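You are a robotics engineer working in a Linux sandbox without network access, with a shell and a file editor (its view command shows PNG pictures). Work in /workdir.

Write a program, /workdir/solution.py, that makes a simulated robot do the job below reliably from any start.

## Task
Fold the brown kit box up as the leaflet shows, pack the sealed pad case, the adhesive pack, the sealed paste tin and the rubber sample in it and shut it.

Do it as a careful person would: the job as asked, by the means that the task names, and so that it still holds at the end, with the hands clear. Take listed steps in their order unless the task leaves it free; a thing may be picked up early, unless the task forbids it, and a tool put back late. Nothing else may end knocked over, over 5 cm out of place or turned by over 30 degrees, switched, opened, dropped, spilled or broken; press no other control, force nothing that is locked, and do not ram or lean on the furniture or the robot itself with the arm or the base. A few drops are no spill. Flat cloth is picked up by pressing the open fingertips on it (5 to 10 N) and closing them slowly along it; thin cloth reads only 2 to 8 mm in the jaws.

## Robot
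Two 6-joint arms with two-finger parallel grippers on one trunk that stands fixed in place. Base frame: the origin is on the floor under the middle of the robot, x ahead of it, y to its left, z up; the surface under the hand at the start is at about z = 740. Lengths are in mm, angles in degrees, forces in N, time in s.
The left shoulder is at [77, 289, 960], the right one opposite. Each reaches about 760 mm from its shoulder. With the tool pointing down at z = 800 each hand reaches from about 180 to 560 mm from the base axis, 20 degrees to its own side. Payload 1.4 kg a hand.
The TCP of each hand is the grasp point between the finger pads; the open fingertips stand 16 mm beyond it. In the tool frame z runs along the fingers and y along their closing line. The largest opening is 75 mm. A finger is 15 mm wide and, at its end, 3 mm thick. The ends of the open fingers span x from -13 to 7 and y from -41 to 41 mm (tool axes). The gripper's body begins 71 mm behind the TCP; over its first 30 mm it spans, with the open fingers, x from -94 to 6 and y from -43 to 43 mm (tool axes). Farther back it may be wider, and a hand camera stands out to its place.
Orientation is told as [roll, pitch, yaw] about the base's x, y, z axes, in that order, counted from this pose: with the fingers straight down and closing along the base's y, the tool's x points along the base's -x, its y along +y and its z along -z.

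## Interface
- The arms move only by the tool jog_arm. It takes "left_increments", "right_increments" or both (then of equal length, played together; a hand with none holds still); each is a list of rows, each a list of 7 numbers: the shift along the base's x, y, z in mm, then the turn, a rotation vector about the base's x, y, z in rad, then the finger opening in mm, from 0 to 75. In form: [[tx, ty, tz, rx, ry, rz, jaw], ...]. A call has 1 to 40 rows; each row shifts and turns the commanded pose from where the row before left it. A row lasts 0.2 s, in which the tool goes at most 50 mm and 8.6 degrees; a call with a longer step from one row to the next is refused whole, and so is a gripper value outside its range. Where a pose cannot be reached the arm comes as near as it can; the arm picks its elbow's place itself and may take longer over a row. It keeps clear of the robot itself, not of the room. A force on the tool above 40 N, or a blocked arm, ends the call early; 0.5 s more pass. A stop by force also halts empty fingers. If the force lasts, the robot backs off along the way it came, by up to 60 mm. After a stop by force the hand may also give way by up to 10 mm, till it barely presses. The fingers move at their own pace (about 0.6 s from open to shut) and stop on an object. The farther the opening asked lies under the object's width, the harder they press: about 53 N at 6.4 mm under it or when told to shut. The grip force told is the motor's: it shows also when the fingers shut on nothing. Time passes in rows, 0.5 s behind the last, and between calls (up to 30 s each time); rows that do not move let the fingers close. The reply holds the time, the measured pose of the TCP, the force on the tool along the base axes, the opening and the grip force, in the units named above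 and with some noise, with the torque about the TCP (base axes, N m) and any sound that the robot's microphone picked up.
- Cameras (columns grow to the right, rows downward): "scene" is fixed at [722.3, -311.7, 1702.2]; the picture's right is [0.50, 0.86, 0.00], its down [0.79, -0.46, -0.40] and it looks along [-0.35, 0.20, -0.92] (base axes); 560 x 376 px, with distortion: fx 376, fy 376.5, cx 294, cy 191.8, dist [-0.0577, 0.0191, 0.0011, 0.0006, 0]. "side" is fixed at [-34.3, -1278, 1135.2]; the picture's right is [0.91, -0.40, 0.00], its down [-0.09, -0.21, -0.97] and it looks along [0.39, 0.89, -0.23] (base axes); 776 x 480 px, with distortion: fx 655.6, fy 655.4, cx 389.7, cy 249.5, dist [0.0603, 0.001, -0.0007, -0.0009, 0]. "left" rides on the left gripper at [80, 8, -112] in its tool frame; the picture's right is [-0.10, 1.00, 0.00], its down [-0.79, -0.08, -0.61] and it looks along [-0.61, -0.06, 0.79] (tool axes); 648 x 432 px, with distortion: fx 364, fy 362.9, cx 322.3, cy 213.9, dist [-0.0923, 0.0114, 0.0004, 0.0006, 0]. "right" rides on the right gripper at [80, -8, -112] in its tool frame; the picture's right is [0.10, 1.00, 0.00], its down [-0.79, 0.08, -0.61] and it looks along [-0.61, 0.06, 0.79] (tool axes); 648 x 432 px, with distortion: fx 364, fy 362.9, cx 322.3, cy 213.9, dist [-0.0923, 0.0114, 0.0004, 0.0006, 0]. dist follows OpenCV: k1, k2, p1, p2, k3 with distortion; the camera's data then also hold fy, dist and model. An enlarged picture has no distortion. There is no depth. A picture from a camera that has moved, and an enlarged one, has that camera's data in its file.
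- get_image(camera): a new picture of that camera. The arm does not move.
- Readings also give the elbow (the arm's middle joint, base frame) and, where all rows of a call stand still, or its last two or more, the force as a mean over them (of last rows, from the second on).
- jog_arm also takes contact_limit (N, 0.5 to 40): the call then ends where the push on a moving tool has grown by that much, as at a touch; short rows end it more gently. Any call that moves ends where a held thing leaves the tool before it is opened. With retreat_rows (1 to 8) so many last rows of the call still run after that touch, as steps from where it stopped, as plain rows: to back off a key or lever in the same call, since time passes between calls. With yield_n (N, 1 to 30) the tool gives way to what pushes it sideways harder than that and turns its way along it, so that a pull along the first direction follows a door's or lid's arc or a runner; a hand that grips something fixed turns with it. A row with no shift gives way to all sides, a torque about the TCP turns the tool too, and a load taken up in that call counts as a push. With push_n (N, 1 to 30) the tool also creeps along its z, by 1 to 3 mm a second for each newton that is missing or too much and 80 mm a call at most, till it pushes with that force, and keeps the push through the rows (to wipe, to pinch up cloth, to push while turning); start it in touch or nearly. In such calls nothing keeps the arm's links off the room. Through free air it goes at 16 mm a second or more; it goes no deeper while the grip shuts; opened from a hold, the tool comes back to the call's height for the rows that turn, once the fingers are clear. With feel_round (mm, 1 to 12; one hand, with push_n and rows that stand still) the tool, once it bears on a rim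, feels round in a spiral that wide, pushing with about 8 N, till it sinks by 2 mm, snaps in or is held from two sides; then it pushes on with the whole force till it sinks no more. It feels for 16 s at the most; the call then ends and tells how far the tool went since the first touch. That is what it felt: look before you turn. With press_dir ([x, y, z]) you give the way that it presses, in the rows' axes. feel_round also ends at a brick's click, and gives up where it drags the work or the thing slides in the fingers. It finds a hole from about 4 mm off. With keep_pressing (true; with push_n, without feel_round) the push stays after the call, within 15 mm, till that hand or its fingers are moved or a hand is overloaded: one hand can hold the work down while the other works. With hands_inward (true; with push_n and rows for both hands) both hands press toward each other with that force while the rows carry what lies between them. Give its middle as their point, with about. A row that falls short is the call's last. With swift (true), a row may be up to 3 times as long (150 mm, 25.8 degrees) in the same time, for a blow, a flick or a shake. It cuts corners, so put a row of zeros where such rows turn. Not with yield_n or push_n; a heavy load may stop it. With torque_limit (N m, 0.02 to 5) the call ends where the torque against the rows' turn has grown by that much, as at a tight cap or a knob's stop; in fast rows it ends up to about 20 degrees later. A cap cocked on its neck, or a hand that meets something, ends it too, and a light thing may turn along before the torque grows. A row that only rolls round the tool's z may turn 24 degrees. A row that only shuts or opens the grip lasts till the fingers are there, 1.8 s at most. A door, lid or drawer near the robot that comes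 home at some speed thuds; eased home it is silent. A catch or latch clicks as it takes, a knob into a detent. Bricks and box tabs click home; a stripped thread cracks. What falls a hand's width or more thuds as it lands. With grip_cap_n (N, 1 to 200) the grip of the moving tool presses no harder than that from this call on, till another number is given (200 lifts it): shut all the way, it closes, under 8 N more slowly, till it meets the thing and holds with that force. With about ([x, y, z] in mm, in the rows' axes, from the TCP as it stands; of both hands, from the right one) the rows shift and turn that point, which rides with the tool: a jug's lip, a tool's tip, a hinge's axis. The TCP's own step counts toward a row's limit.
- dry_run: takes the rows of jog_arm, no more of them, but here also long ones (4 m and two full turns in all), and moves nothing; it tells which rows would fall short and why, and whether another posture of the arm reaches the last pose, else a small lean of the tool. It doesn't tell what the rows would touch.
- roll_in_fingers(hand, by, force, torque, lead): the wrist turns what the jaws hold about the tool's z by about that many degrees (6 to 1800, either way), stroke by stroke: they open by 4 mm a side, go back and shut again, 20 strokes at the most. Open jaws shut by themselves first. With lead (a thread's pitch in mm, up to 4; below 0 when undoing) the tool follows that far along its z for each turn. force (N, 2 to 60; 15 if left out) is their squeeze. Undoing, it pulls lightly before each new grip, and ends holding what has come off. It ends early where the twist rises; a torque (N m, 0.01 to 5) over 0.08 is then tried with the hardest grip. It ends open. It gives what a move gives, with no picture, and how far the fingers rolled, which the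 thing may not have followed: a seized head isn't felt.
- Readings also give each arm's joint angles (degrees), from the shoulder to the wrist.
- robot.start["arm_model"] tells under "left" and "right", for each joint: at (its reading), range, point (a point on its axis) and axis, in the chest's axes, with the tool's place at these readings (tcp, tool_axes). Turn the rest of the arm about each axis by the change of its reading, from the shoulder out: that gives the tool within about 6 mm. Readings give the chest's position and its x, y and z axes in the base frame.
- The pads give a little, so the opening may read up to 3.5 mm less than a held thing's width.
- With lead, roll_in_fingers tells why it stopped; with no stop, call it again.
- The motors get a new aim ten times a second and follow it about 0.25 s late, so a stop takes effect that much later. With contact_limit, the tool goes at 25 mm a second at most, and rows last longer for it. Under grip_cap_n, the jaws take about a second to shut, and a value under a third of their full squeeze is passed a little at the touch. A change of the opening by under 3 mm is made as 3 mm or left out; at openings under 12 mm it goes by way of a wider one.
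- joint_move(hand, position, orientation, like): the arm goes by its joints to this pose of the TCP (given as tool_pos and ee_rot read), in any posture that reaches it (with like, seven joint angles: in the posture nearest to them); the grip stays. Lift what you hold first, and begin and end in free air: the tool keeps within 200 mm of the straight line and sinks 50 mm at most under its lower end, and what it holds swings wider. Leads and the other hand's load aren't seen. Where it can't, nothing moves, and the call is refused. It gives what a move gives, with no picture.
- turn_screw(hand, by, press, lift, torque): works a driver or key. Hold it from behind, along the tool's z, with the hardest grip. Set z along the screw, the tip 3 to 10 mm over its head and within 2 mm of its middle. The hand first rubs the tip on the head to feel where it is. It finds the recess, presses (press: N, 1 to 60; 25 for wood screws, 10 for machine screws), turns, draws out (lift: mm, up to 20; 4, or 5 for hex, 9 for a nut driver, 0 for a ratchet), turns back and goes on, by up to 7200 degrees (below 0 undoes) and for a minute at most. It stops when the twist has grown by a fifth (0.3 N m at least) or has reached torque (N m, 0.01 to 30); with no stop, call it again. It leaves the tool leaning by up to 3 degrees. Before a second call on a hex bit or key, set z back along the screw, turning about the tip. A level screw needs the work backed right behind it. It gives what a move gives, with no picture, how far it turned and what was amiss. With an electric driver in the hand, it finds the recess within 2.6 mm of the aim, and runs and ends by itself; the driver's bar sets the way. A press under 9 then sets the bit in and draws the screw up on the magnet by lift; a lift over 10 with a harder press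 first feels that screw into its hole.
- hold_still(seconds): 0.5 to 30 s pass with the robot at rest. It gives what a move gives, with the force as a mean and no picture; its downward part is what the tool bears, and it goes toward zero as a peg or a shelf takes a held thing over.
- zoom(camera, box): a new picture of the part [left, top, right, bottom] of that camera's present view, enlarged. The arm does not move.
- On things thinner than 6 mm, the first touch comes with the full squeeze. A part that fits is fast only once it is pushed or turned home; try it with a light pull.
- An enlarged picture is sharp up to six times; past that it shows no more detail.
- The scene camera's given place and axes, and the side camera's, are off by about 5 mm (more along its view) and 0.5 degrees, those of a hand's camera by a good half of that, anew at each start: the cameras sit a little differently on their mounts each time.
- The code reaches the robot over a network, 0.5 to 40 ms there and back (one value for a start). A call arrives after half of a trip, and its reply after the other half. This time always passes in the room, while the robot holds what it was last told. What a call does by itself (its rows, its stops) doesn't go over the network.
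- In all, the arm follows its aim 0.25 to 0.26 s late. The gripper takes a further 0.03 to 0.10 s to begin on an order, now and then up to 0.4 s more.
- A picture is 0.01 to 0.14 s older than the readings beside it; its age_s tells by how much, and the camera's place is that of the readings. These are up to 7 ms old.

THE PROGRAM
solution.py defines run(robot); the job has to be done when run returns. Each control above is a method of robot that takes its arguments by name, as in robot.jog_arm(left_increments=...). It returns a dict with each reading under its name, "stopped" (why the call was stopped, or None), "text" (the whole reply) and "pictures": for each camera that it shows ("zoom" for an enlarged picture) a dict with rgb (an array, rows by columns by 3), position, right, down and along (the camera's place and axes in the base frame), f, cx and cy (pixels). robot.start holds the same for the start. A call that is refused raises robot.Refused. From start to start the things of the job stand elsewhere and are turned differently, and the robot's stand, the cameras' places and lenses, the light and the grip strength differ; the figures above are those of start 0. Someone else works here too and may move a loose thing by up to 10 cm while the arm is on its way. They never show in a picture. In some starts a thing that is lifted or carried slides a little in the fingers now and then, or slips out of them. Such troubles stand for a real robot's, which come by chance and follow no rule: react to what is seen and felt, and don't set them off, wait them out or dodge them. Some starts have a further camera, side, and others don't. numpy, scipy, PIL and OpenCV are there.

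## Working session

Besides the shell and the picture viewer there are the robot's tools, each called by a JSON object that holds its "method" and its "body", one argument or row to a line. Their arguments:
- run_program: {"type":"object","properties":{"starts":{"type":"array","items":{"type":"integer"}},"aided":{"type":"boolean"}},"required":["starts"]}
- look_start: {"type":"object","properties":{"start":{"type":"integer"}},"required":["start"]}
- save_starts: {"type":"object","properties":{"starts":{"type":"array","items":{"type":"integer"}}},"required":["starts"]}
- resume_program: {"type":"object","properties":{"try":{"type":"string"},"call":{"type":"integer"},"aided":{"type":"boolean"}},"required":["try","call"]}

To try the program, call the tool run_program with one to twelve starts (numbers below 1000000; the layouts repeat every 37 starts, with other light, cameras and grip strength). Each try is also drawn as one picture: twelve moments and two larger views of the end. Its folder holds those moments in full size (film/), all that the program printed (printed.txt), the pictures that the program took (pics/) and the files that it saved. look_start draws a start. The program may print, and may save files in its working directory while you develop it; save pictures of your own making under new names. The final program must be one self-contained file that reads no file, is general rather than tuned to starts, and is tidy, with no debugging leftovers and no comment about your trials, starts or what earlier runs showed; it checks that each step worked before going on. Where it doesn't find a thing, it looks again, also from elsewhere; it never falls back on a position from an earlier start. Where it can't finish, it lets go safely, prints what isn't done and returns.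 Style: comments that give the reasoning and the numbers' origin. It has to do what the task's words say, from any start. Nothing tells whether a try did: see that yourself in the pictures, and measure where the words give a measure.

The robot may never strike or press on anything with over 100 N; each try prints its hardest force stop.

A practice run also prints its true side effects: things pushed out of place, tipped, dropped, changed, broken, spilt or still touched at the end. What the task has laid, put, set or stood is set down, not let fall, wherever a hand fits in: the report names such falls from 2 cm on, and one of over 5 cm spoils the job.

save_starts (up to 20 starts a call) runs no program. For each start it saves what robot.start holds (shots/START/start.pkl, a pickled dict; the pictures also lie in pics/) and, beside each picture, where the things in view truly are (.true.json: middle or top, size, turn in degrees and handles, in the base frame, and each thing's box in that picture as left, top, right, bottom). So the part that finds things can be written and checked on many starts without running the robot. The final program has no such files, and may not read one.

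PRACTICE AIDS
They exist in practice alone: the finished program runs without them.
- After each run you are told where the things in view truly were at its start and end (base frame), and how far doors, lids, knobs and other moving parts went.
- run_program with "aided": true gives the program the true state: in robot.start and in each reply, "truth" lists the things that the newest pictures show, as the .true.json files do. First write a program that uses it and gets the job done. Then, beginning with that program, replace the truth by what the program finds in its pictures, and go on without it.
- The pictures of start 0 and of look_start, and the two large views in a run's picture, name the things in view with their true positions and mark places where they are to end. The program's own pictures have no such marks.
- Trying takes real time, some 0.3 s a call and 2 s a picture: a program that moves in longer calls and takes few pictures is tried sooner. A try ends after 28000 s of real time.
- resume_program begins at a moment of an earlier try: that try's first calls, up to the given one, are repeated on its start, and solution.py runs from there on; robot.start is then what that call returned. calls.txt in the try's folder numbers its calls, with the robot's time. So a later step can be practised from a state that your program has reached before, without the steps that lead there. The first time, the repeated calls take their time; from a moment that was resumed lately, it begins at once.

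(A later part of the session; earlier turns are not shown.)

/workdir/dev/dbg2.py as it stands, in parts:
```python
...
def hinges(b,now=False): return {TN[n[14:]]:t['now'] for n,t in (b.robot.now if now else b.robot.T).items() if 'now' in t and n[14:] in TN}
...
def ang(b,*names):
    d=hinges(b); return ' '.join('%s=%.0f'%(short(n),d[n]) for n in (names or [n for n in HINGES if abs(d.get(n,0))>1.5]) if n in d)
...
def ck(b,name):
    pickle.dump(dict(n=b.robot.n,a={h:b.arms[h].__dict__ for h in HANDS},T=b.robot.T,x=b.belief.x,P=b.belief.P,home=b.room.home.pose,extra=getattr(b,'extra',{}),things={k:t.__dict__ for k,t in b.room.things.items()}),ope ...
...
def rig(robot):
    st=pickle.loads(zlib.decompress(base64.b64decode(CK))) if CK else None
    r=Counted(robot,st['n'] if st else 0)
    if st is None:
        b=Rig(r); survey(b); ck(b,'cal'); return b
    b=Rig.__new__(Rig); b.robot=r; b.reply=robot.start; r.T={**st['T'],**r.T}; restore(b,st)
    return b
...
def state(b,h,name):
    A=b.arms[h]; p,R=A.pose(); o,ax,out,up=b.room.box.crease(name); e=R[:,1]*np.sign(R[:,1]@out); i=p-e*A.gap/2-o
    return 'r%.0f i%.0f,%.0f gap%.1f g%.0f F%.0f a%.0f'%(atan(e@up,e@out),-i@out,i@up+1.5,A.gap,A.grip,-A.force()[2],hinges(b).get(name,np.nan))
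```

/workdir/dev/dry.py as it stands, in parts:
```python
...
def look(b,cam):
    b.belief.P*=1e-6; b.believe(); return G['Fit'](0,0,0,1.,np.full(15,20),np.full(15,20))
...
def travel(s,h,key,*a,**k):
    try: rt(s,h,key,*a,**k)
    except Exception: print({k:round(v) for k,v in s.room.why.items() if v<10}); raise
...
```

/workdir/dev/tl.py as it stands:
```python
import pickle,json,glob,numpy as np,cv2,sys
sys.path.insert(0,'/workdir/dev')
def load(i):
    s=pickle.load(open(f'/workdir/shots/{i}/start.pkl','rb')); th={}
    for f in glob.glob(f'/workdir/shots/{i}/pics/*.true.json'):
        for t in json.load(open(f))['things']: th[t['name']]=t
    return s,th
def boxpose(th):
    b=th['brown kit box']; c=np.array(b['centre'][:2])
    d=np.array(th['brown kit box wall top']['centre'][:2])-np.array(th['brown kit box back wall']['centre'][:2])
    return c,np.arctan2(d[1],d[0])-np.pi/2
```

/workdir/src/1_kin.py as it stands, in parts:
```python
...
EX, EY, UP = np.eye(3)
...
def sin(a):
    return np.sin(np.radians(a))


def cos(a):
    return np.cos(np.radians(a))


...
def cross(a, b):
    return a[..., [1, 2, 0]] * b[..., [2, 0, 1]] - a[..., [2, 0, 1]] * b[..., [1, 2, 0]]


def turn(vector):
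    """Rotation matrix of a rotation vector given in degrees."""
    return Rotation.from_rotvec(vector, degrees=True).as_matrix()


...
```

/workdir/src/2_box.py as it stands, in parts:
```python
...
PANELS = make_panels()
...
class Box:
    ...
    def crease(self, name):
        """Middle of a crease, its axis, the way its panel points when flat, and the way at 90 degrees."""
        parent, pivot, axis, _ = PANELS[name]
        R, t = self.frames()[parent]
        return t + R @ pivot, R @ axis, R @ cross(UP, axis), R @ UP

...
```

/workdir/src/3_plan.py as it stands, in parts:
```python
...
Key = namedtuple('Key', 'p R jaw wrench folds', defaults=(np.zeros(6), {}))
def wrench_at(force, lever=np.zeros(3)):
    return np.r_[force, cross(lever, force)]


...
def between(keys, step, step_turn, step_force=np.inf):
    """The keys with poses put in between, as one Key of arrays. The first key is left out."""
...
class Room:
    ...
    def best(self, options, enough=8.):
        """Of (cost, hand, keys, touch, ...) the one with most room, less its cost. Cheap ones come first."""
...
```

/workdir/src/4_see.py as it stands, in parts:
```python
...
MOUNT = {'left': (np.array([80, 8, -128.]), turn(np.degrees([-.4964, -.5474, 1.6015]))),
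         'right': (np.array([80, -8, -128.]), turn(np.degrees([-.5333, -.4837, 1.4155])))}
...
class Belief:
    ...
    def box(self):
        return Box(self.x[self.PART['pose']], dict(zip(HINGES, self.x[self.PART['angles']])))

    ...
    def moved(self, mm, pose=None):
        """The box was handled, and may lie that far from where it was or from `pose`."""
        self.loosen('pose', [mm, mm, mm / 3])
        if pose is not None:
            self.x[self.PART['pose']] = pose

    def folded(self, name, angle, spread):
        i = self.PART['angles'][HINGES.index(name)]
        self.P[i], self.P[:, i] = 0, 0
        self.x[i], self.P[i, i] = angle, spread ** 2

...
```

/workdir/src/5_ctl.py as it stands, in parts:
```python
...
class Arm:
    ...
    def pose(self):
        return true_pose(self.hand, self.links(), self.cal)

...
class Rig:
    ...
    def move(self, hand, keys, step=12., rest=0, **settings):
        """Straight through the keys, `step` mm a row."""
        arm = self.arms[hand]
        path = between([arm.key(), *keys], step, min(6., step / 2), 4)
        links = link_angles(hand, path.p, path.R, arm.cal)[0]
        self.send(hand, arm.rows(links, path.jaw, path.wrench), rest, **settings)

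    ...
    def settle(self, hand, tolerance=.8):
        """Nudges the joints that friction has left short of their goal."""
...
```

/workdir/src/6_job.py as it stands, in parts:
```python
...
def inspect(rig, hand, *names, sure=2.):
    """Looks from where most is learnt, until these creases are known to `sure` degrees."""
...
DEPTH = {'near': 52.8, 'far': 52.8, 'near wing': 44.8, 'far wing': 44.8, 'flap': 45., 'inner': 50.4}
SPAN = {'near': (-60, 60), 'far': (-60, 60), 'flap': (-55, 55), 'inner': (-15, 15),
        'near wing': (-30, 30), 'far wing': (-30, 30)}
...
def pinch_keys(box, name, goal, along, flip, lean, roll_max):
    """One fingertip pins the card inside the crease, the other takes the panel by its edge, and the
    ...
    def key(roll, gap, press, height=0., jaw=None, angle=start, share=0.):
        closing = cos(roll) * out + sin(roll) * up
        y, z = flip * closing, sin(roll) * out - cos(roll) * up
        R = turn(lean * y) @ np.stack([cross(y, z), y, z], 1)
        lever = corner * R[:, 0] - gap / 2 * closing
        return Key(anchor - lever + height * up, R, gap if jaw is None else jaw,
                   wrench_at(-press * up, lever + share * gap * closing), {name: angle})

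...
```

```bash
cd /workdir; cat src/6_job.py dev/dbg2.py dev/x8.py dev/off.py dev/dry.py b2.sh dev/e10.py dev/mont.py
```

```text
# ---------------------------------------------------------------- finding the blank

PARK = {hand: Key(np.array([270, 350. * SIDE[hand], 930]), tool(0), 75) for hand in HANDS}


def view_key(room, hand, point, spin=0, tilt=0, side=0):
    """A pose over `point`, turned against the arm's plane as asked. If there is no room for that, the
    hand comes toward its shoulder and looks out from there."""
    toward = (shoulder(hand) - point) * [1, 1, 0]
    azimuth = atan(-toward[1], -toward[0])
    for share in np.arange(0, 1, .05):
        key = Key(point + toward * share / 2, tool(0, 40 * share, azimuth) @ DOWN @ tool(azimuth + spin, tilt, azimuth + side), 75)
        if room.margin(hand, [key]) > 10:
            return key
    return None


def inspect(rig, hand, *names, sure=2.):
    """Looks from where most is learnt, until these creases are known to `sure` degrees."""
    room, belief, arm = rig.room, rig.belief, rig.arms[hand]
    rig.believe()
    for _ in range(4):
        middle = np.mean([room.box.crease(name)[0] for name in names] or [room.box.origin], 0) * [1, 1, 0] + TABLE * UP
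        views = []
        for dx, dy, z, spin, tilt, side in belief.random.uniform([-120, -120, 75, -100, 0, 0], [80, 120, 190, 100, 40, 360], (90, 6)):
            p = middle + [dx, dy, z]
            key = Key(p, tool(atan(*(p - shoulder(hand))[1::-1]) + spin, tilt, side), 75)
            q, slack = link_angles(hand, key.p, key.R, arm.cal)
            if slack > 15 and (q > Q_LOW + 8).all() and (q < Q_HIGH - 8).all():
                views.append((belief.doubt_after(hand, key) + np.abs(q - arm.goal).max() / 120, key))
        for _, key in sorted(views, key=lambda view: view[0]):
            if room.margin(hand, [key], need=15) > 15 and rig.route(hand, key)[0] > 0:
                rig.travel(hand, key, 1)
                if rig.look(hand) and all(rig.belief.doubt(name) < sure for name in names):
                    return
                break
        belief = rig.belief
    raise Trouble(f'cannot make out the box ({", ".join(names)})')


def survey(rig):
    """Finds the blank, and calibrates each arm on it: six views that turn every wrist joint both ways."""
    pictures = [rig.picture(camera, rig.robot.start['pictures'][camera]) for camera in ('scene', 'right')]
    rig.belief.search(pictures, 230, 56)
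    for picture in pictures:
        rig.belief.update(picture)
    rig.believe()
    for hand in ('right', 'left'):
        rig.room.home = rig.room.box
        rig.travel(OTHER[hand], PARK[OTHER[hand]])
        seen = 0
        for spin, tilt, side, v, z in ((0, 0, 0, 0, 150), (70, 20, 60, 20, 130), (30, 30, 0, -20, 120),
                                       (-30, 25, -70, 0, 130), (-75, 15, -40, 20, 110), (0, 20, 80, 30, 100)):
            key = view_key(rig.room, hand, rig.room.box.point(-50, v + 20 * SIDE[hand], z), spin, tilt, side)
            if key is not None:
                rig.travel(hand, key, 2)
                seen += rig.look(hand) is not None
        if seen < 4:
            raise Trouble(f'the {hand} camera did not find the blank')
    rig.room.home = rig.room.box
    rig.travel('left', PARK['left'])


# ---------------------------------------------------------------- folding with one hand

DEPTH = {'near': 52.8, 'far': 52.8, 'near wing': 44.8, 'far wing': 44.8, 'flap': 45., 'inner': 50.4}
SPAN = {'near': (-60, 60), 'far': (-60, 60), 'flap': (-55, 55), 'inner': (-15, 15),
        'near wing': (-30, 30), 'far wing': (-30, 30)}
SQUEEZE, PRESS = 12, 20.    # the pinning fingertip starts to slide when the squeeze is 0.7 of its push


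def spring_back(angle):
    """Where a crease comes to rest after a fold to this angle (measured on the side walls)."""
    return .56 * max(angle - 11, 0)


Pinch = namedtuple('Pinch', 'hover grip fold leave angle')


def pinch_keys(box, name, goal, along, flip, lean, roll_max):
    """One fingertip pins the card inside the crease, the other takes the panel by its edge, and the
    hand rolls about the first. The edge sticks to the pad until the panel stands 50 degrees off the
    closing line; from there on, closing the fingers folds it further."""
    origin, axis, out, up = box.crease(name)
    depth, start = DEPTH[name], max(box.angles[name], 0)
    inset = min(52, 70 - depth * cos(start) - CARD / 2 * sin(start))
    anchor = origin + along * axis - inset * out + CARD / 2 * up
    corner = -7 if lean > 2 else 6 if lean < -2 else 0

    def key(roll, gap, press, height=0., jaw=None, angle=start, share=0.):
        closing = cos(roll) * out + sin(roll) * up
        y, z = flip * closing, sin(roll) * out - cos(roll) * up
        R = turn(lean * y) @ np.stack([cross(y, z), y, z], 1)
        lever = corner * R[:, 0] - gap / 2 * closing
        return Key(anchor - lever + height * up, R, gap if jaw is None else jaw,
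                   wrench_at(-press * up, lever + share * gap * closing), {name: angle})

    def gap_at(roll, angle):
        if angle - roll <= 90:
            return inset * cos(roll) + depth * cos(angle - roll) + CARD / 2 * (sin(angle - roll) - sin(roll))
        return (inset * sin(angle) + CARD / 2 * (1 - cos(angle))) / sin(angle - roll)    # tip on the panel's face

    def jaw_at(roll, angle):
        """While the edge sticks the capped squeeze follows it; once it can slide, the fingers have to be led."""
        return 0 if angle - roll < 35 else gap_at(roll, angle) - 2

    # A flat panel is caught only if the outer fingertip rests on the bench, 3 mm under the inner one.
    roll0, share = (-2.4, .1) if start < 8 else (-1., 0.)
    hover = [key(roll0, 75, 0, depth * sin(start) + 22), key(roll0, 75, 0, 4)]
    grip = [key(roll0, 75, 1, -2, share=5 * share), key(roll0, 75, PRESS, share=share),
            key(roll0, gap_at(roll0, start), PRESS, jaw=jaw_at(roll0, start), share=share)]
    rolls = np.linspace(roll0, roll_max, int(roll_max / 6) + 2)
    off = np.degrees(np.arcsin(np.minimum(sin(start - roll0) + inset / depth * (sin(rolls) - sin(roll0)), 1)))
    steps = []
    if off[-1] > 50:
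        first = np.argmax(off > 50)
        off[first:] = np.linspace(min(off[first], 90), 90, len(off) - first) if first < len(off) - 1 else off[-1]
        # Past the upright the panel must stay clear of the inner finger.
        last = roll_max + 90 + np.degrees(np.arcsin(min((inset * cos(roll_max) - 8) / depth, 1)))
        steps = [(roll_max, angle) for angle in np.linspace(roll_max + off[-1], last, 7)[1:]]
    fold = []
    for roll, angle in [*zip(rolls[1:], (rolls + off)[1:]), *steps]:
        angle = min(angle, goal)
        fold.append(key(roll, gap_at(roll, angle), PRESS, jaw=jaw_at(roll, angle), angle=angle))
        if angle >= goal:
            break
    rest = max(start, spring_back(angle))
    wide = min(75, gap_at(roll, min(rest, roll + 90)) + 10)
    leave = [key(roll, wide, 8, angle=rest), key(0, 75, 3, angle=rest), key(0, 75, 0, 3, angle=rest),
             key(0, 75, 0, depth * sin(rest) + 22, angle=rest)]
    return Pinch(hover, grip, fold, leave, angle)


def plan_pinch(room, name, goal, rolls):
    touch = (name, PANELS[name].parent, 'floor', 'front', name + ' front ear', name + ' back ear')

    def option(*grip):
        along, _, lean, roll = grip
        return ((rolls[0] - roll) / 2 + abs(lean) / 8 + abs(along) / 50,
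                lambda: ('right', sum(pinch_keys(room.box, name, goal, *grip)[:4], []), touch, grip))

    chosen, _ = room.best([option(*grip) for grip in product((0, *SPAN[name]), (1, -1), (0, 15, -15, 28, -28, 38), rolls)])
    return chosen and chosen[-1]


def pinch(rig, name, goal, grip, hold=0):
    """One pinch, from its hover pose. The capped squeeze follows a shrinking gap only slowly: 1.2 degrees a row."""
    keys = pinch_keys(rig.room.box, name, goal, *grip)
    rig.move('right', keys.hover, rest=1)
    rig.settle('right')
    rig.move('right', keys.grip[:2], 4)
    rig.move('right', keys.grip[2:], 4, rest=6, grip_cap_n=SQUEEZE)
    rig.move('right', keys.fold, 2.4, grip_cap_n=SQUEEZE)
    if hold and keys.angle >= goal:
        rig.wait(hold)
    rig.move('right', keys.leave, rest=1, grip_cap_n=200)
    rig.belief.moved(4)
    before, hoped = rig.room.box.angles[name], spring_back(keys.angle)
    rig.belief.folded(name, max(before, (before + 2 * hoped) / 3), 4 + abs(hoped - before) / 2)
    inspect(rig, 'right', name)

import pickle,base64,time,zlib
np.set_printoptions(precision=1,suppress=True,linewidth=200)
TN={'right side':'near','left side':'far','right front ear':'near front ear','right back ear':'near back ear','left front ear':'far front ear','left back ear':'far back ear',
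 'front wall':'front','wall top':'top','inner wall':'inner','back wall':'back','lid':'lid','lid flap':'flap','right lid wing':'near wing','left lid wing':'far wing'}
DBG=dict(trace=None,looks=False)
class Counted:
    def __init__(s,r,n0): s._r=r; s.n=n0; s.start=r.start; s.Refused=r.Refused; s.T={}; s.note(r.start)
    def note(s,rep):
        s.now={t['name']:t for t in rep.get('truth',[])}; s.T.update(s.now); s.t=rep.get('time_s',getattr(s,'t',0))
        for k,v in rep.items():
            if 'sound' in k or 'hear' in k or 'micro' in k: print('   SOUND',k,v,s.t)
    def __getattr__(s,k):
        f=getattr(s._r,k)
        def g(**kw):
            s.n+=1; rep=f(**kw); s.note(rep); return rep
        return g
def hinges(b,now=False): return {TN[n[14:]]:t['now'] for n,t in (b.robot.now if now else b.robot.T).items() if 'now' in t and n[14:] in TN}
def short(n): return ''.join(w[0] for w in n.split()) if ' ' in n else n
def ang(b,*names):
    d=hinges(b); return ' '.join('%s=%.0f'%(short(n),d[n]) for n in (names or [n for n in HINGES if abs(d.get(n,0))>1.5]) if n in d)
def errs(b):
    d=hinges(b,True); a=b.room.box.angles
    return ' '.join('%s:%.0f/%.0f~%.0f'%(short(n),a[n],d[n],b.belief.doubt(n)) for n in d if abs(a[n]-d[n])>2.5)
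def ck(b,name):
    pickle.dump(dict(n=b.robot.n,a={h:b.arms[h].__dict__ for h in HANDS},T=b.robot.T,x=b.belief.x,P=b.belief.P,home=b.room.home.pose,extra=getattr(b,'extra',{}),things={k:t.__dict__ for k,t in b.room.things.items()}),open('ck_%s.pkl'%name,'wb')); print('CK',name,b.robot.n)
def restore(b,st):
    b.arms={}; b.clicks=0; b.extra=st['extra']
    for h in HANDS: b.arms[h]=Arm.__new__(Arm); b.arms[h].__dict__.update(st['a'][h])
    b.room=Room(b.arms); b.belief=Belief(); b.belief.x,b.belief.P=st['x'],st['P']; b.room.home=Box(st['home']); b.believe()
    for k,d in st.get('things',{}).items(): b.room.things[k]=Thing.__new__(Thing); b.room.things[k].__dict__.update(d)
def rig(robot):
    st=pickle.loads(zlib.decompress(base64.b64decode(CK))) if CK else None
    r=Counted(robot,st['n'] if st else 0)
    if st is None:
        b=Rig(r); survey(b); ck(b,'cal'); return b
    b=Rig.__new__(Rig); b.robot=r; b.reply=robot.start; r.T={**st['T'],**r.T}; restore(b,st)
    return b
_send,_update,_look=Rig.send,Belief.update,Rig.look
def _s(b,h,*a,**k):
    try: _send(b,h,*a,**k)
    finally:
        if DBG['trace']: print('  ',DBG['trace'](b))
LOG=[]
def _u(bel,pic,*a,**k):
    x,P=bel.x.copy(),bel.P.copy(); f=_update(bel,pic,*a,**k); LOG.append((pic.camera,pic.links,np.packbits(pic.free>0),x,P.astype(np.float32),bel.x.copy(),DBG.get('n'))); return f
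_picture=Rig.picture
def _p(b,*a,**k): p=_picture(b,*a,**k); DBG['n']=(p.position,hinges(b,True)); return p
def _l(b,cam,*a,**k):
    f=_look(b,cam,*a,**k); e=errs(b)
    if DBG['looks'] or f is None or e: print('   look',b.robot.n,cam,'%.2f'%f.share if f else 'FAILED',e)
    if len(LOG)%4==0: dump()
    return f
def dump(): open('looks.pkl','wb').write(zlib.compress(pickle.dumps(LOG)))
Rig.send,Belief.update,Rig.look,Rig.picture=_s,_u,_l,_p
CAMS={}
def zoom_at(b,cam,P,half):
    if cam not in CAMS: CAMS[cam]=b.robot.get_image(camera=cam)['pictures'][cam]
    pic=CAMS[cam]; C=(P-pic['position'])@np.stack([pic['right'],pic['down'],pic['along']],1); u,v=pic['f']*C[:2]/C[2]+[pic['cx'],pic['cy']]; w=half*pic['f']/C[2]; a=pic['rgb'].shape[0]/pic['rgb'].shape[1]
    return b.robot.zoom(camera=cam,box=[float(u-w),float(v-w*a),float(u+w),float(v+w*a)])['pictures']['zoom']
def state(b,h,name):
    A=b.arms[h]; p,R=A.pose(); o,ax,out,up=b.room.box.crease(name); e=R[:,1]*np.sign(R[:,1]@out); i=p-e*A.gap/2-o
    return 'r%.0f i%.0f,%.0f gap%.1f g%.0f F%.0f a%.0f'%(atan(e@up,e@out),-i@out,i@up+1.5,A.gap,A.grip,-A.force()[2],hinges(b).get(name,np.nan))
def fine(b,name,g,cap,rows,rest=0):
    b.travel('right',pinch_keys(b.room.box,name,140,*g).hover[0],1); b.look('right'); p0=b.room.box.pose
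    k=pinch_keys(b.room.box,name,140,*g); A=b.arms['right']
    b.move('right',k.hover,rest=1); b.settle('right'); b.move('right',k.grip[:2],4); print(name,g,state(b,'right',name))
    b.move('right',k.grip[2:],4,rest=6,grip_cap_n=cap); print('  ',state(b,'right',name))
    path=between([A.key(),*k.fold],1.6,1.2); S=[]
    for i in range(rows-1,len(path.p),rows):
        b.move('right',[Key(path.p[j],path.R[j],0,path.wrench[j]) for j in range(i-rows+1,i+1)],9,rest=rest,grip_cap_n=cap)
        S.append(state(b,'right',name).replace('gap','')); 
        if A.gap<35: break
    print('  ','|'.join(S))
    b.move('right',k.leave,rest=1,grip_cap_n=200); b.belief.moved(4); b.belief.folded(name,b.room.box.angles[name]+8,10); inspect(b,'right',name)
    print('   set',ang(b),b.room.box.pose-p0,'t%.0f'%b.robot.t)
def run(robot):
    b=rig(robot); DBG['looks']=True
    for name,rows,cap in (('far',3,12),('far',3,12),('near wing',3,12),('far wing',6,12),('far wing',6,12)):
        touch=(name,PANELS[name].parent,name+' front ear',name+' back ear')
        o,m=b.room.best([((30-r)/2+abs(a)/50,lambda g=(a,f,0,r):('right',sum(pinch_keys(b.room.box,name,140,*g)[:4],[]),touch,g)) for a in (0,*SPAN[name]) for f in (1,-1) for r in (30,24,18)])
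        if o: fine(b,name,o[-1],cap,rows)
        else: print('no plan',name)
    dump()
import sys,pickle,glob,json,time
for f in sorted(glob.glob('/workdir/src/[0-9]*.py')): exec(compile(open(f).read(),f,'exec'))
np.set_printoptions(precision=1,suppress=True,linewidth=200)
exec(open('/workdir/dev/tl.py').read())
class FR:
    def __init__(s,st): s.start=st
def setpose(a,key):
    q=link_angles(a.hand,key.p,key.R,a.cal)[0]; a.q=a.goal=q; a.aim=q+give(a.hand,q,key.wrench); a.jaw=key.jaw; a.p,a.R=fk(a.hand,q)[:2]; a.sent=(a.p,a.R)
def fake(i):
    s,th=load(i); c,y=boxpose(th); b=Rig(FR(s)); b.room.box=b.room.home=Box([*c,wrap(np.degrees(y))])
    for h in HANDS: setpose(b.arms[h],PARK[h])
    return b
def overlay(bel,pic,fit=None):
    eye,axes=bel.camera(pic); e=visible_edges(bel.box(),eye); q=pic.pixels(e.point,eye,axes)
    im=((np.exp(pic.logs)-12)*(.6+.4*pic.free[...,None])).clip(0,255).astype(np.uint8)[...,::-1].copy()
    for (x,y),w,o in zip(q,e.wide,e.outline): cv2.circle(im,(int(x*8),int(y*8)),9,(0,0,255) if w else (255,0,255) if o else (255,80,0),-1,cv2.LINE_AA,3)
    return im
def sheet(ims,cols,w=480):
    ims=[cv2.resize(a,(w,w*2//3),interpolation=cv2.INTER_AREA) for a in ims]
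    while len(ims)%cols: ims.append(ims[0]*0)
    cv2.imwrite('/tmp/m.png',np.vstack([np.hstack(ims[i:i+cols]) for i in range(0,len(ims),cols)]))
import zlib,os
def looks(run):
    d=sorted(glob.glob(f'/workdir/runs/{run}*'))[0]; L=pickle.loads(zlib.decompress(open(d+'/looks.pkl','rb').read())); J=[]
    for f in sorted(glob.glob(d+'/pics/*.json'),key=lambda f:int(os.path.basename(f).split('_')[0])):
        if 'true' in f or 'zoom' in f: continue
        j=json.load(open(f)); J.append((f,j))
    out=[]; k=0
    for cam,links,free,x,P,x1,(pos,truth) in L:
        m=[i for i in range(len(J)) if J[i][0].endswith(cam+'.json') and norm(np.array(J[i][1]['position'])-pos)<.08]
        if not m or cam=='scene': out.append(None); continue
        i=next((i for i in m if i>k),m[-1]); k=i; f,j=J[i]
        def make(f=f,j=j,cam=cam,links=links,free=free,x=x,P=P):
            j=dict(j,rgb=cv2.imread(f[:-4]+'png')[...,::-1]); p=Picture(cam,j); p.links=links; p.free=np.unpackbits(free)[:p.free.size].reshape(p.free.shape).astype(np.float32)
            b=Belief(); b.x,b.P=x.copy(),P.astype(float); return p,b
        out.append((os.path.basename(f)[:-5],make,truth,x1))
    return [o for o in out if o]
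# runs solution.py against a purely kinematic stand-in, to catch errors before a real try:  dry.py [layout]
import runpy,numpy as np,sys
G=runpy.run_path('/workdir/solution.py')['run'].__globals__
exec(open('/workdir/dev/tl.py').read())
class Fake:
    Refused=Exception
    def __init__(s): s.start={}; s.b=None; s.t=0
    def rep(s):
        d={'stopped':None,'time_s':s.t}
        for h,a in s.b.arms.items():
            p,R=G['fk'](h,a.goal)[:2]; d[h+'_tool_pos']=p-R@G['TIP']; d[h+'_ee_rot']=G['Rotation'].from_matrix(R@G['DOWN'].T).as_euler('xyz',degrees=True); d[h+'_finger_gap']=a.jaw; d[h+'_grip_force']=0
            d[h+'_contact_force']=[0,0,0]
        return d
    def jog_arm(s,**k): s.t+=.5+.2*max(len(v) for n,v in k.items() if 'incr' in n); return s.rep()
    def hold_still(s,seconds): s.t+=seconds; return s.rep()
    def get_image(s,**k): return {}
def look(b,cam):
    b.belief.P*=1e-6; b.believe(); return G['Fit'](0,0,0,1.,np.full(15,20),np.full(15,20))
rt=G['Rig'].travel
def travel(s,h,key,*a,**k):
    try: rt(s,h,key,*a,**k)
    except Exception: print({k:round(v) for k,v in s.room.why.items() if v<10}); raise
rig0=G['rig']
def rig(r):
    if G['CK']: b=rig0(r)
    else:
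        s,th=load(LAYOUT); c,y=boxpose(th); r.start=s; b=G['Rig'](G['Counted'](r,0)); b.belief.moved(0,[*c,G['wrap'](np.degrees(y))]); b.believe(); b.room.home=b.room.box; f.b=b
        for h in G['HANDS']: b.travel(h,G['PARK'][h])
    f.b=b; return b
G.update(rig=rig,hinges=lambda b,now=False:dict(b.room.box.angles),ck=lambda b,n:None,zoom_at=lambda *a:None,dump=lambda:None); G['Rig'].look=look; G['Rig'].travel=travel
for LAYOUT in map(int,sys.argv[1:] or [16]):
    f=Fake(); G['run'](f)
# b2.sh exp [run ckname]
cd /workdir; cat src/[0-9]*.py dev/dbg2.py dev/$1.py > solution.py
if [ -n "$2" ]; then python3 -c "
import zlib,base64,glob;print('CK=%r'%base64.b64encode(zlib.compress(open(sorted(glob.glob('runs/$2*'))[0]+'/ck_$3.pkl','rb').read())).decode())" >> solution.py; else echo "CK=None" >> solution.py; fi
python3 -c "import ast;ast.parse(open('solution.py').read())"
def run(robot):
    b=rig(robot); r=b.r; A=b.a['right']
    ps=true_pose(b); c,Rb=frame(ps); ya=ps[2]; P=lambda *x:c+Rb@x; V=lambda *x:Rb@x
    def wp(th,s0):
        t=np.radians(th); d=np.array([-np.cos(t),np.sin(t)]); n=np.array([np.sin(t),np.cos(t)])
        tau=max(0,min(th-s0,70))*3.2
        if th<=90: q=[-91.5,1.5]+53*d-1.5*n-[4.5,14]; f=tau/53*(n-d*max(0,1-th/70))
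        else: q=[-91.5,1.5]+40*d-2*n-[2.5,0]; f=tau/40*n
        return dict(p=P(q[0],-30,q[1]),F=V(f[0],0,f[1])),dict(F=V(-f[0],0,-8))
    def fold(th,hold=0):
        s0=hinges(b)['rs']; w=wp(s0-3,s0)[0]
        b.go(right=[dict(p=P(-160,-30,70)),dict(p=w['p']-V(15,0,0)),w],speed=15)
        W=[wp(t,s0) for t in np.r_[np.arange(s0,th,10),th]]
        if not b.go(right=[w[0] for w in W],left=[w[1] for w in W],speed=10,still=1): raise SystemExit
        s=ang(b,'rs'); f=Rb.T@A.push()
        if hold: b.last=r.hold_still(seconds=hold)
        s2=ang(b,'rs'); zoom_at(r,'side',P(-90,0,25),110)
        W=W[::-2]; b.go(right=[w[0] for w in W]+[dict(p=W[-1][0]['p']-V(20,0,0),F=[0,0,0])],left=[w[1] for w in W],speed=15,still=1)
        print(th,hold,s,s2,f,'set',ang(b,'rs'),tb(b)[0]-b.w['t0'][0],tb(b)[1:])
    fold(115); fold(135); ck(b,'b'); fold(155); fold(178); fold(178); fold(178,10); ck(b,'c'); b.last=r.hold_still(seconds=30); print(ang(b,'rs'))
import cv2,glob,sys,numpy as np,os
# usage: mont.py pattern cols width [indices]
d=sorted(glob.glob('/workdir/runs/*'))[-1] if not os.environ.get('RUN') else glob.glob('/workdir/runs/'+os.environ['RUN']+'*')[0]
f=sorted(glob.glob(d+'/'+sys.argv[1]),key=lambda x:[int(t) if t.isdigit() else t for t in __import__('re').split(r'(\d+)',x)]); cols=int(sys.argv[2]); w=int(sys.argv[3])
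if len(sys.argv)>4: f=eval('f['+sys.argv[4]+']') if ':' in sys.argv[4] else [f[int(i)] for i in sys.argv[4].split(',')]
ims=[]
for x in f:
    a=cv2.imread(x); a=cv2.resize(a,(w,int(w*0.64)),interpolation=cv2.INTER_AREA); cv2.putText(a,os.path.basename(x)[:-4],(3,14),0,0.45,(0,255,255),1); ims.append(a)
while len(ims)%cols: ims.append(ims[0]*0)
cv2.imwrite('/tmp/m.png',np.vstack([np.hstack(ims[i:i+cols]) for i in range(0,len(ims),cols)]))
print(d,len(f))
```

View /workdir/start0/pics/000_scene.png

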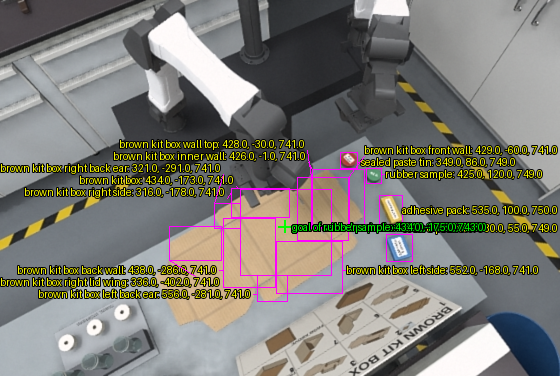

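```bash
cd /workdir
cat >> dev/dbg2.py <<'E'
def tipzoom(b,h,out,half=22,both=False):
    A=b.arms[h]; R=A.pose()[1]; s=0 if both else np.sign(R[:,1]@out); place,axes=MOUNT[h]; pic=b.robot.start.get('pictures',{}).get(h) or dict(f=364,cx=322,cy=214)
    C=(np.array([0,s*A.gap/2,-4.])-place)@axes; u,v=pic['f']*C[:2]/C[2]+[pic['cx'],pic['cy']]; w=half*pic['f']/C[2]
    b.robot.zoom(camera=h,box=[float(u-w),float(v-w*2/3),float(u+w),float(v+w*2/3)])
E
cat > dev/x9.py <<'E'
def fine(b,name,g,cap,rows):
    b.travel('right',pinch_keys(b.room.box,name,140,*g).hover[0],1); b.look('right'); p0=b.room.box.pose
    k=pinch_keys(b.room.box,name,140,*g); A=b.arms['right']; out=b.room.box.crease(name)[2]
    b.move('right',k.hover,rest=1); b.settle('right'); b.move('right',k.grip[:2],4); print(name,g,state(b,'right',name)); tipzoom(b,'right',out,50,True)
    b.move('right',k.grip[2:],4,rest=6,grip_cap_n=cap); print('  ',state(b,'right',name)); tipzoom(b,'right',out)
    path=between([A.key(),*k.fold],1.6,1.2); S=[]
    for i in range(rows-1,len(path.p),rows):
        b.move('right',[Key(path.p[j],path.R[j],0,path.wrench[j]) for j in range(i-rows+1,i+1)],9,grip_cap_n=cap)
        tipzoom(b,'right',out); S.append(state(b,'right',name).replace('gap','')); 
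        if A.gap<35: break
    print('  ','|'.join(S))
    b.move('right',k.leave,rest=1,grip_cap_n=200); b.belief.moved(4); b.belief.folded(name,b.room.box.angles[name]+8,10); inspect(b,'right',name)
    print('   set',ang(b),b.room.box.pose-p0,'t%.0f'%b.robot.t)
def run(robot):
    b=rig(robot)
    for name,rows,cap in (('far',3,12),):
        touch=(name,PANELS[name].parent,name+' front ear',name+' back ear')
        o,m=b.room.best([((30-r)/2+abs(a)/50,lambda g=(a,f,0,r):('right',sum(pinch_keys(b.room.box,name,140,*g)[:4],[]),touch,g)) for a in (0,*SPAN[name]) for f in (1,-1) for r in (30,24,18)])
        if o: fine(b,name,o[-1],cap,rows)
        else: print('no plan',name)
    ck(b,'s1')
E
sh b2.sh x9 039 cal
```

```text
(no output)
```

{"method": "resume_program", "body": {
  "try": "039_start16",
  "call": 27,
  "aided": true
}}

```text
start 16: the program ran to its end; ended at 76 s after 28 calls; force stops 0; side effects: none; picture: runs/041_start16/film.png
truly, at the start (base frame, mm): brown kit box middle [397.0, -194.0, 741.0], turned 180.0 degrees; sealed pad case middle [445.0, 61.0, 749.0], turned 17.0 degrees; brown kit box inside top [397.0, -196.0, 743.0], turned 180.0 degrees; adhesive pack middle [576.0, 88.0, 750.0], turned 80.0 degrees; sealed paste tin middle [350.0, 85.0, 749.0], turned 73.0 degrees; rubber sample middle [282.0, 67.0, 749.0], turned 94.0 degrees; brown kit box right side middle [279.0, -194.0, 741.0], turned to 0.0 degrees (shut 90.0, open 0.0); brown kit box back wall middle [396.0, -308.0, 741.0], turned to -0.0 degrees (shut 90.0, open 0.0); brown kit box right back ear middle [278.0, -306.0, 741.0], turned to 0.0 degrees (shut 90.0, open 0.0); brown kit box front wall middle [397.0, -81.0, 741.0], turned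 to -0.0 degrees (shut 90.0, open 0.0); brown kit box right front ear middle [279.0, -81.0, 741.0], turned to -0.0 degrees (shut 90.0, open 0.0); brown kit box wall top middle [397.0, -51.0, 741.0], turned to -0.0 degrees (shut 90.0, open 0.0); brown kit box left side middle [515.0, -195.0, 741.0], turned to 0.0 degrees (shut 90.0, open 0.0); brown kit box inner wall middle [397.0, -22.0, 741.0], turned to -0.0 degrees (shut 90.0, open 0.0); brown kit box left back ear middle [514.0, -307.0, 741.0], turned to 0.0 degrees (shut 90.0, open 0.0); brown kit box left front ear middle [515.0, -82.0, 741.0], turned to -0.0 degrees (shut 90.0, open 0.0)
truly, at the end (base frame, mm): brown kit box middle [400.0, -193.0, 741.0], turned 179.0 degrees; sealed pad case middle [445.0, 61.0, 749.0], turned 17.0 degrees; brown kit box inside top [400.0, -195.0, 743.0], turned 179.0 degrees; adhesive pack middle [576.0, 88.0, 750.0], turned 80.0 degrees; sealed paste tin middle [350.0, 85.0, 749.0], turned 73.0 degrees; rubber sample middle [282.0, 67.0, 749.0], turned 94.0 degrees; brown kit box back wall middle [399.0, -306.0, 741.0], turned to 0.0 degrees (shut 90.0, open 0.0); brown kit box lid middle [398.0, -414.0, 741.0], turned to -0.0 degrees (shut 90.0, open 0.0); brown kit box left back ear middle [517.0, -307.0, 743.0], turned to 0.0 degrees (shut 90.0, open 0.0); brown kit box right back ear middle [281.0, -304.0, 742.0], turned to 0.4 degrees (shut 90.0, open 0.0); brown kit box left lid wing middle [506.0, -419.0, 742.0], turned to 0.0 degrees (shut 90.0, open 0.0); brown kit box right lid wing middle [291.0, -417.0, 741.0], turned to -0.0 degrees (shut 90.0, open 0.0); brown kit box left side middle [518.0, -194.0, 743.0], turned to 3.5 degrees (shut 90.0, open 0.0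); brown kit box right side middle [282.0, -192.0, 742.0], turned to 0.0 degrees (shut 90.0, open 0.0); brown kit box lid flap middle [397.0, -518.0, 741.0], turned to -0.0 degrees (shut 90.0, open 0.0); brown kit box front wall middle [401.0, -80.0, 742.0], turned to 0.0 degrees (shut 90.0, open 0.0)
truly, parts that move: brown kit box right side turns from 90 (shut) to 0 (open) degrees: 0 at the start, 0 to 0 on the way, 0 at the end; brown kit box back wall turns from 90 (shut) to 0 (open) degrees: -0 at the start, -0 to 0.1 on the way, 0 at the end; brown kit box right back ear turns from 90 (shut) to 0 (open) degrees: 0 at the start, 0 to 0.4 on the way, 0.4 at the end; brown kit box front wall turns from 90 (shut) to 0 (open) degrees: -0 at the start, -0 to -0 on the way, 0 at the end; brown kit box right front ear turns from 90 (shut) to 0 (open) degrees: -0 at the start, -0 to -0 on the way, -0 at the end; brown kit box wall top turns from 90 (shut) to 0 (open) degrees: -0 at the start, -0 to -0 on the way, -0 at the end; brown kit box left side turns from 90 (shut) to 0 (open) degrees: 0 at the start, 0 to 20.5 on the way, 3.5 at the end; brown kit box inner wall turns from 90 (shut) to 0 (open) degrees: -0 at the start, -0 to -0 on the way, -0 at the end
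far (0, -1, 0, 24) r-3 i19,0 gap74.6 g0 F18 a0
   r-2 i16,0 gap68.5 g7 F16 a0
   r1 i16,1 67.8 g13 F15 a4|r4 i16,1 67.5 g13 F15 a8|r7 i16,1 67.2 g10 F14 a12|r10 i16,1 66.9 g9 F14 a16|r13 i16,1 66.6 g7 F13 a20|r15 i13,1 39.4 g0 F13 a4|r17 i10,1 19.5 g0 F14 a4
   set far=4 [ 1.2  1.3 -0.2] t76
CK s1 55
```

```bash
cd /workdir; python3 dev/mont.py 'pics/*zoom.png' 3 520
```

```text
/workdir/runs/041_start16 9
```

View /tmp/m.png

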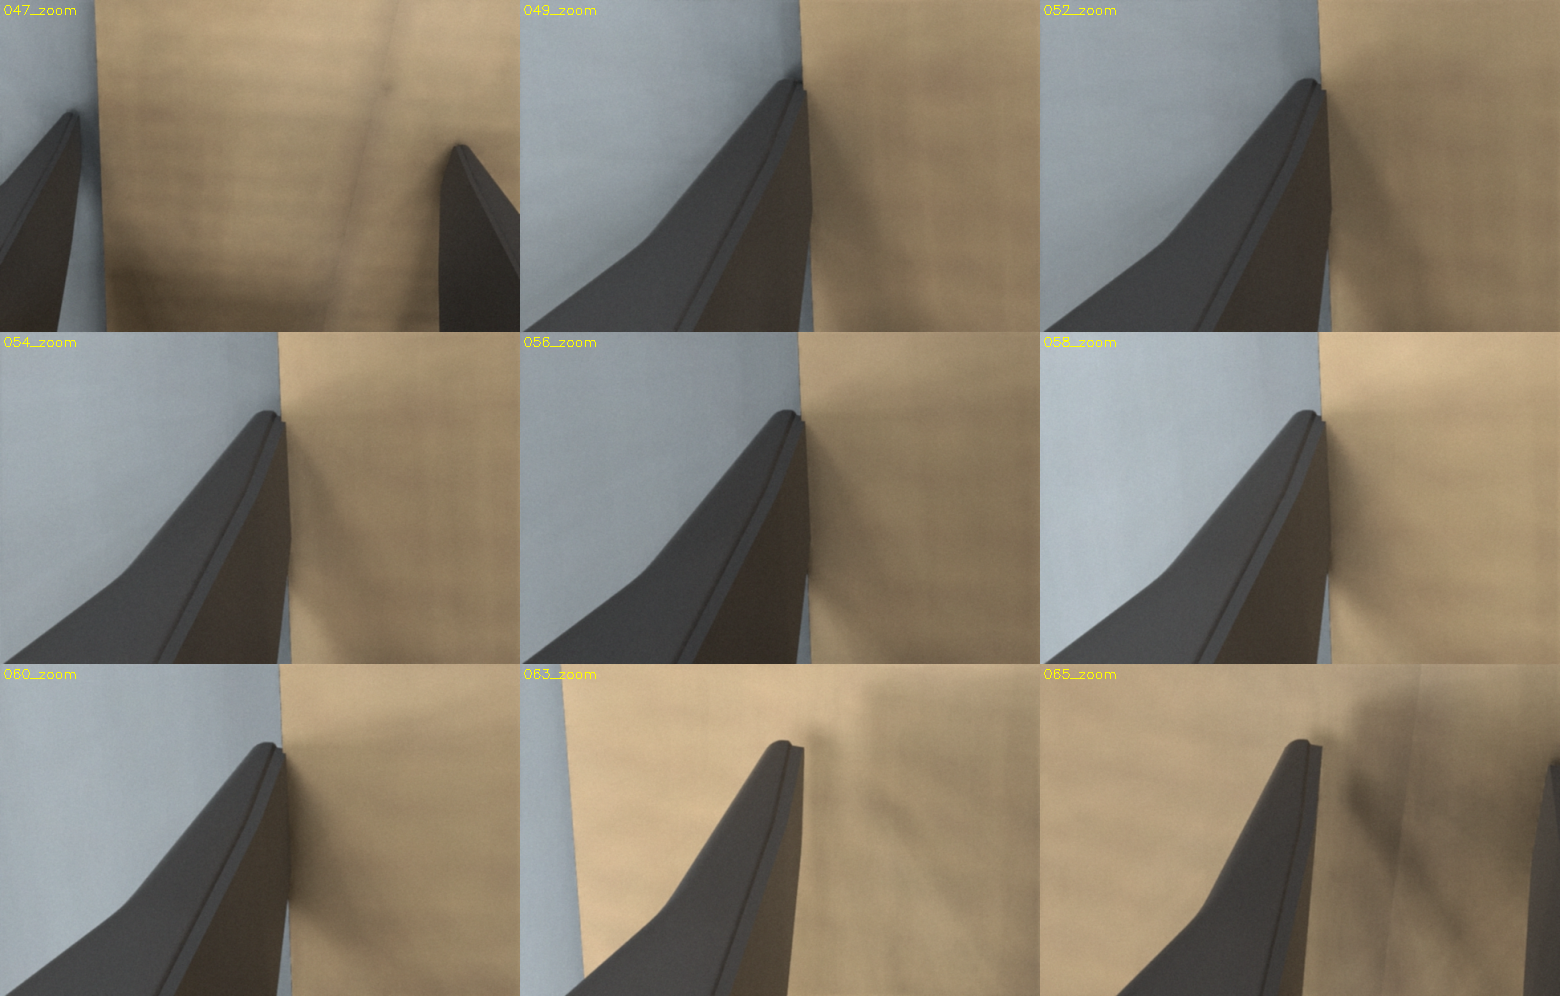

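```bash
cd /workdir; grep -v look runs/040*/printed.txt | cut -c1-900; grep -v look runs/038*/printed.txt | cut -c1-300 | head -50
```

```text
far (0, -1, 0, 24) r-2 i18,0 gap74.6 g0 F18 a0
   r-2 i15,0 gap68.2 g15 F16 a0
   r1 i16,0 67.8 g14 F15 a4|r4 i16,1 67.8 g13 F15 a8|r7 i16,1 67.5 g12 F14 a12|r10 i16,1 67.2 g10 F14 a17|r13 i16,1 66.9 g7 F12 a21|r14 i10,1 23.4 g0 F13 a4
   set far=4 [ 1.3  1.4 -0.2] t76
far (0, -1, 0, 24) r-2 i16,-1 gap74.9 g0 F17 a4
   r-2 i14,-0 gap67.2 g13 F16 a5
   r1 i15,-0 66.9 g12 F14 a9|r4 i15,0 66.6 g11 F14 a13|r7 i15,0 66.2 g9 F13 a18|r10 i15,0 65.9 g6 F12 a21|r14 i6,0 49.6 g0 F11 a6|r16 i4,1 29.4 g0 F12 a6
   set far=6 [-3.4  2.   0.4] t100
near wing (0, -1, 0, 30) r-2 i22,2 gap74.9 g0 F16 a0
   r-1 i19,1 gap68.2 g10 F25 a1
   r2 i20,1 68.2 g9 F27 a6|r6 i20,1 67.8 g15 F25 a12|r8 i20,1 67.2 g14 F23 a16|r12 i21,1 66.9 g11 F22 a21|r14 i20,1 66.2 g7 F21 a26|r18 i18,1 63.0 g8 F19 a31|r20 i8,2 14.4 g0 F16 a11
   set nw=11 far=6 [-2.3 -3.1 -0.6] t132
far wing (0, 1, 0, 30) r-2 i25,0 gap74.6 g0 F17 a0
   r-2 i22,-0 gap67.2 g14 F15 a1
   r4 i23,0 66.6 g12 F14 a10|r10 i23,0 65.9 g8 F12 a20|r17 i19,1 55.0 g0 F11 a8|r21 i15,2 17.0 g0 F9 a8
   set nw=11 far=6 fw=8 [ 0.2 -0.3  0.4] t161
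far wing (0, 1, 0, 30) r-1 i25,-0 gap74.9 g0 F17 a8
   r-1 i23,0 gap66.2 g8 F15 a9
   r5 i23,1 64.3 g7 F13 a18|r12 i19,0 59.2 g7 F11 a27|r18 i9,1 41.0 g0 F10 a9|r22 i6,1 1.6 g0 F7 a9
   set nw=11 far=6 fw=9 [-3.4  0.7 -1.7] t187
[t61.9 r-2.7 i20,0.5 o-3.0 gap74.6 g0 F20 a0.0]
[t68.8 r-2.4 i15,-0.2 o-3.0 gap68.5 g10 F20 a0.0]
[t70.0 r4.9 i16,0.7 o6.6 gap68.2 g8 F15 a9.9]
[t73.5 r5.1 i16,0.7 o6.8 gap68.2 g8 F15 a10.0]
[t75.2 r11.1 i17,1.2 o14.1 gap67.2 g13 F15 a17.7]
[t78.8 r11.1 i17,1.2 o14.1 gap67.2 g12 F15 a17.8]
[t80.0 r16.7 i17,1.1 o20.3 gap66.6 g8 F13 a25.1]
[t83.5 r16.8 i17,1.1 o20.4 gap66.6 g8 F14 a25.2]
[t100.8 r-2.6 i26,6.0 o2.6 gap74.6 g0 F21 a-0.2]
[t107.6 r0.5 i-26,2.5 o2.5 gap0.0 g6 F19 a-0.0]
[t108.8 r8.9 i-24,2.1 o2.1 gap0.0 g6 F21 a-0.0]
[t112.3 r9.0 i-24,2.1 o2.1 gap0.0 g6 F21 a-0.0]
[t113.5 r14.9 i-24,2.4 o2.4 gap0.0 g6 F18 a-0.0]
[t117.1 r15.0 i-24,2.4 o2.4 gap0.0 g6 F18 a-0.0]
[t118.3 r20.5 i-23,2.5 o2.5 gap0.0 g6 F14 a-0.0]
[t121.8 r20.6 i-23,2.5 o2.5 gap0.0 g6 F14 a-0.0]
 t125 [12.5 11.   3.1] tilt 0 far=9
```

```bash
cd /workdir
cat > dev/x10.py <<'E'
class Hold:
    def __init__(s,box,name,along,flip,lean=0):
        o,ax,s.out,s.up=box.crease(name); s.o=o+along*ax; s.ax=ax; s.flip,s.lean,s.name,s.D,s.start=flip,lean,name,DEPTH[name],max(box.angles[name],0)
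    def lap(s,r,p,th):
        return s.D*sin(th-r)-1.5*cos(th-r)+p*sin(r)-1.5*cos(r) if p<0 else (s.D-p)*sin(th-r)-3*cos(th-r)
    def angle(s,r,p,h):
        th=r+np.linspace(-5,90,381); return np.interp(h,s.lap(r,p,th),th)
    def anchor(s,p,th): return np.array([p,1.5]) if p<0 else np.array([p*cos(th)-1.5*sin(th),p*sin(th)+1.5*cos(th)])
    def gap(s,r,p,th): return (np.array([s.D*cos(th)+1.5*sin(th),s.D*sin(th)-1.5*cos(th)])-s.anchor(p,th))@[cos(r),sin(r)]
    def key(s,r,p,th,gap,press,jaw=None,height=0,share=0,tau=0):
        c=cos(r)*s.out+sin(r)*s.up; y,z=s.flip*c,sin(r)*s.out-cos(r)*s.up; R=turn(s.lean*y)@np.stack([cross(y,z),y,z],1)
        a=s.anchor(p,th); A=s.o+a[0]*s.out+a[1]*s.up; mid=A+gap/2*c
        w=wrench_at(-press*s.up,(A if p<0 else s.o)+share*gap*c-mid); w[3:]+=tau*s.ax
        return Key(mid+height*s.up,R,gap if jaw is None else jaw,w,{s.name:th})
def approach(b,name,g,press):
    H=Hold(b.room.box,name,*g[:3]); p=-min(52,70-H.D*cos(H.start)); r0=-2.4
    b.travel('right',H.key(r0,p,0,75,0,height=25+H.D*sin(H.start)),1); b.look('right')
    H=Hold(b.room.box,name,*g[:3]); th=H.start
    b.move('right',[H.key(r0,p,th,75,0,height=4)],rest=1); b.settle('right')
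    b.move('right',[H.key(r0,p,th,75,1,height=-2,share=.5),H.key(r0,p,th,75,press,share=.1)],4)
    b.move('right',[H.key(r0,p,th,H.gap(r0,p,th),press,0,share=.1)],4,rest=5,grip_cap_n=12)
    A=b.arms['right']; p-=A.gap+.8-H.gap(r0,p,th); print(name,g,state(b,'right',name))
    return H,p,H.lap(r0,p,th)
def finish(b,H,name,guess,p0):
    inspect(b,'right',name); print('   set',ang(b),b.room.box.pose-p0,'t%.0f'%b.robot.t)
def lift(b,name,g,cap=20,low=9.5):
    H,p,h=approach(b,name,g,20); A=b.arms['right']; jaw=0; S=[]; p0=b.room.box.pose
    for r in np.arange(1,g[3]+.1,3):
        if A.grip<low and r>3:
            jaw=(jaw or A.gap)-3.1; p+=2.2; S.append('STEP')
        th=H.angle(r,p,h); k=H.key(r,p,th,H.gap(r,p,th),20,jaw); A.jaw=jaw
        b.move('right',[k],2.4,grip_cap_n=cap if jaw else 12); S.append(state(b,'right',name).replace('gap',''))
        if A.grip<2: break
    print('  ','|'.join(S))
    b.move('right',[H.key(r,p,th,75,8),H.key(0,p,th,75,3),H.key(0,p,th,75,0,height=3),H.key(0,p,th,75,0,height=40)],rest=1,grip_cap_n=200)
    b.belief.moved(4); b.belief.folded(name,H.start+8,10); finish(b,H,name,8,p0)
def climb(b,name,g,press=10,r=-2.4):
    H,p,h=approach(b,name,g,18); A=b.arms['right']; S=[]; p0=b.room.box.pose; h-=1.2
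    ps=np.linspace(p,H.D-h,200); ths=np.array([H.angle(r,q,h) for q in ps]); gaps=np.array([H.gap(r,q,t) for q,t in zip(ps,ths)])
    jaw=A.gap
    while jaw>3:
        jaw=max(0,jaw-(6.2 if jaw>26 else 3.1)); i=np.argmin(np.abs(gaps-jaw-1.5)); A.jaw=jaw
        b.move('right',[H.key(r,ps[i],ths[i],gaps[i],press,jaw,tau=1.5*(ths[i]-H.start))],8,grip_cap_n=200); S.append('%.0f:'%ths[i]+state(b,'right',name).replace('gap',''))
    print('   h%.1f'%h,'|'.join(S)); tipzoom(b,'right',H.out,50,True)
    k=A.key(); b.move('right',[Key(k.p+15*H.out,k.R,75),Key(k.p+15*H.out+40*UP,k.R,75)],rest=1)
    b.belief.moved(6); b.belief.folded(name,max(H.start,hinges(b)[name]),10); finish(b,H,name,40,p0)
def choose(b,name,rolls=(30,24,18)):
    touch=(name,PANELS[name].parent,name+' front ear',name+' back ear','floor','front')
    o,m=b.room.best([((30-r)/2+abs(a)/50,lambda g=(a,f,0,r):('right',sum(pinch_keys(b.room.box,name,140,*g)[:4],[]),touch,g)) for a in (0,*SPAN[name]) for f in (1,-1) for r in rolls])
    if not o: print('no plan',name)
    return o and o[-1]
def run(robot):
    b=rig(robot)
    for name in ('far','near wing','far wing','near'):
        g=choose(b,name)
        if g: lift(b,name,g)
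    ck(b,'s1')
    for name in ('far wing','far'):
        g=choose(b,name)
        if g: climb(b,name,g)
E
sh b2.sh x10 039 cal; python3 dev/dry.py | cut -c1-200
```

```text
far (0, -1, 0, 24) r-2 i-18,2 gap0.0 g0 F18 a0
   r1 i-52,7 0.0 g0 F19 a0
   set far=8 [0. 0. 0.] t21
near wing (0, -1, 0, 30) r-3 i-9,2 gap0.0 g0 F24 a0
   r1 i-43,6 0.0 g0 F18 a0
   set nw=8 far=8 [0. 0. 0.] t44
far wing (0, 1, 0, 30) r-2 i-10,2 gap0.0 g0 F18 a0
   r1 i-44,7 0.0 g0 F19 a0
   set nw=8 far=8 fw=8 [0. 0. 0.] t67
no plan near
far wing (0, 1, 0, 30) r-2 i-10,2 gap0.0 g0 F14 a8
   h-3.9 Traceback (most recent call last):
  File "/workdir/dev/dry.py", line 32, in <module>
    f=Fake(); G['run'](f)
              ~~~~~~~~^^^
  File "/workdir/solution.py", line 1169, in run
    if g: climb(b,name,g)
          ~~~~~^^^^^^^^^^
  File "/workdir/solution.py", line 1153, in climb
    print('   h%.1f'%h,'|'.join(S)); tipzoom(b,'right',H.out,50,True)
                                     ~~~~~~~^^^^^^^^^^^^^^^^^^^^^^^^^
  File "/workdir/solution.py", line 1109, in tipzoom
    b.robot.zoom(camera=h,box=[float(u-w),float(v-w*2/3),float(u+w),float(v+w*2/3)])
    ^^^^^^^^^^^^
  File "/workdir/solution.py", line 1056, in __getattr__
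    f=getattr(s._r,k)
AttributeError: 'Fake' object has no attribute 'zoom'
```

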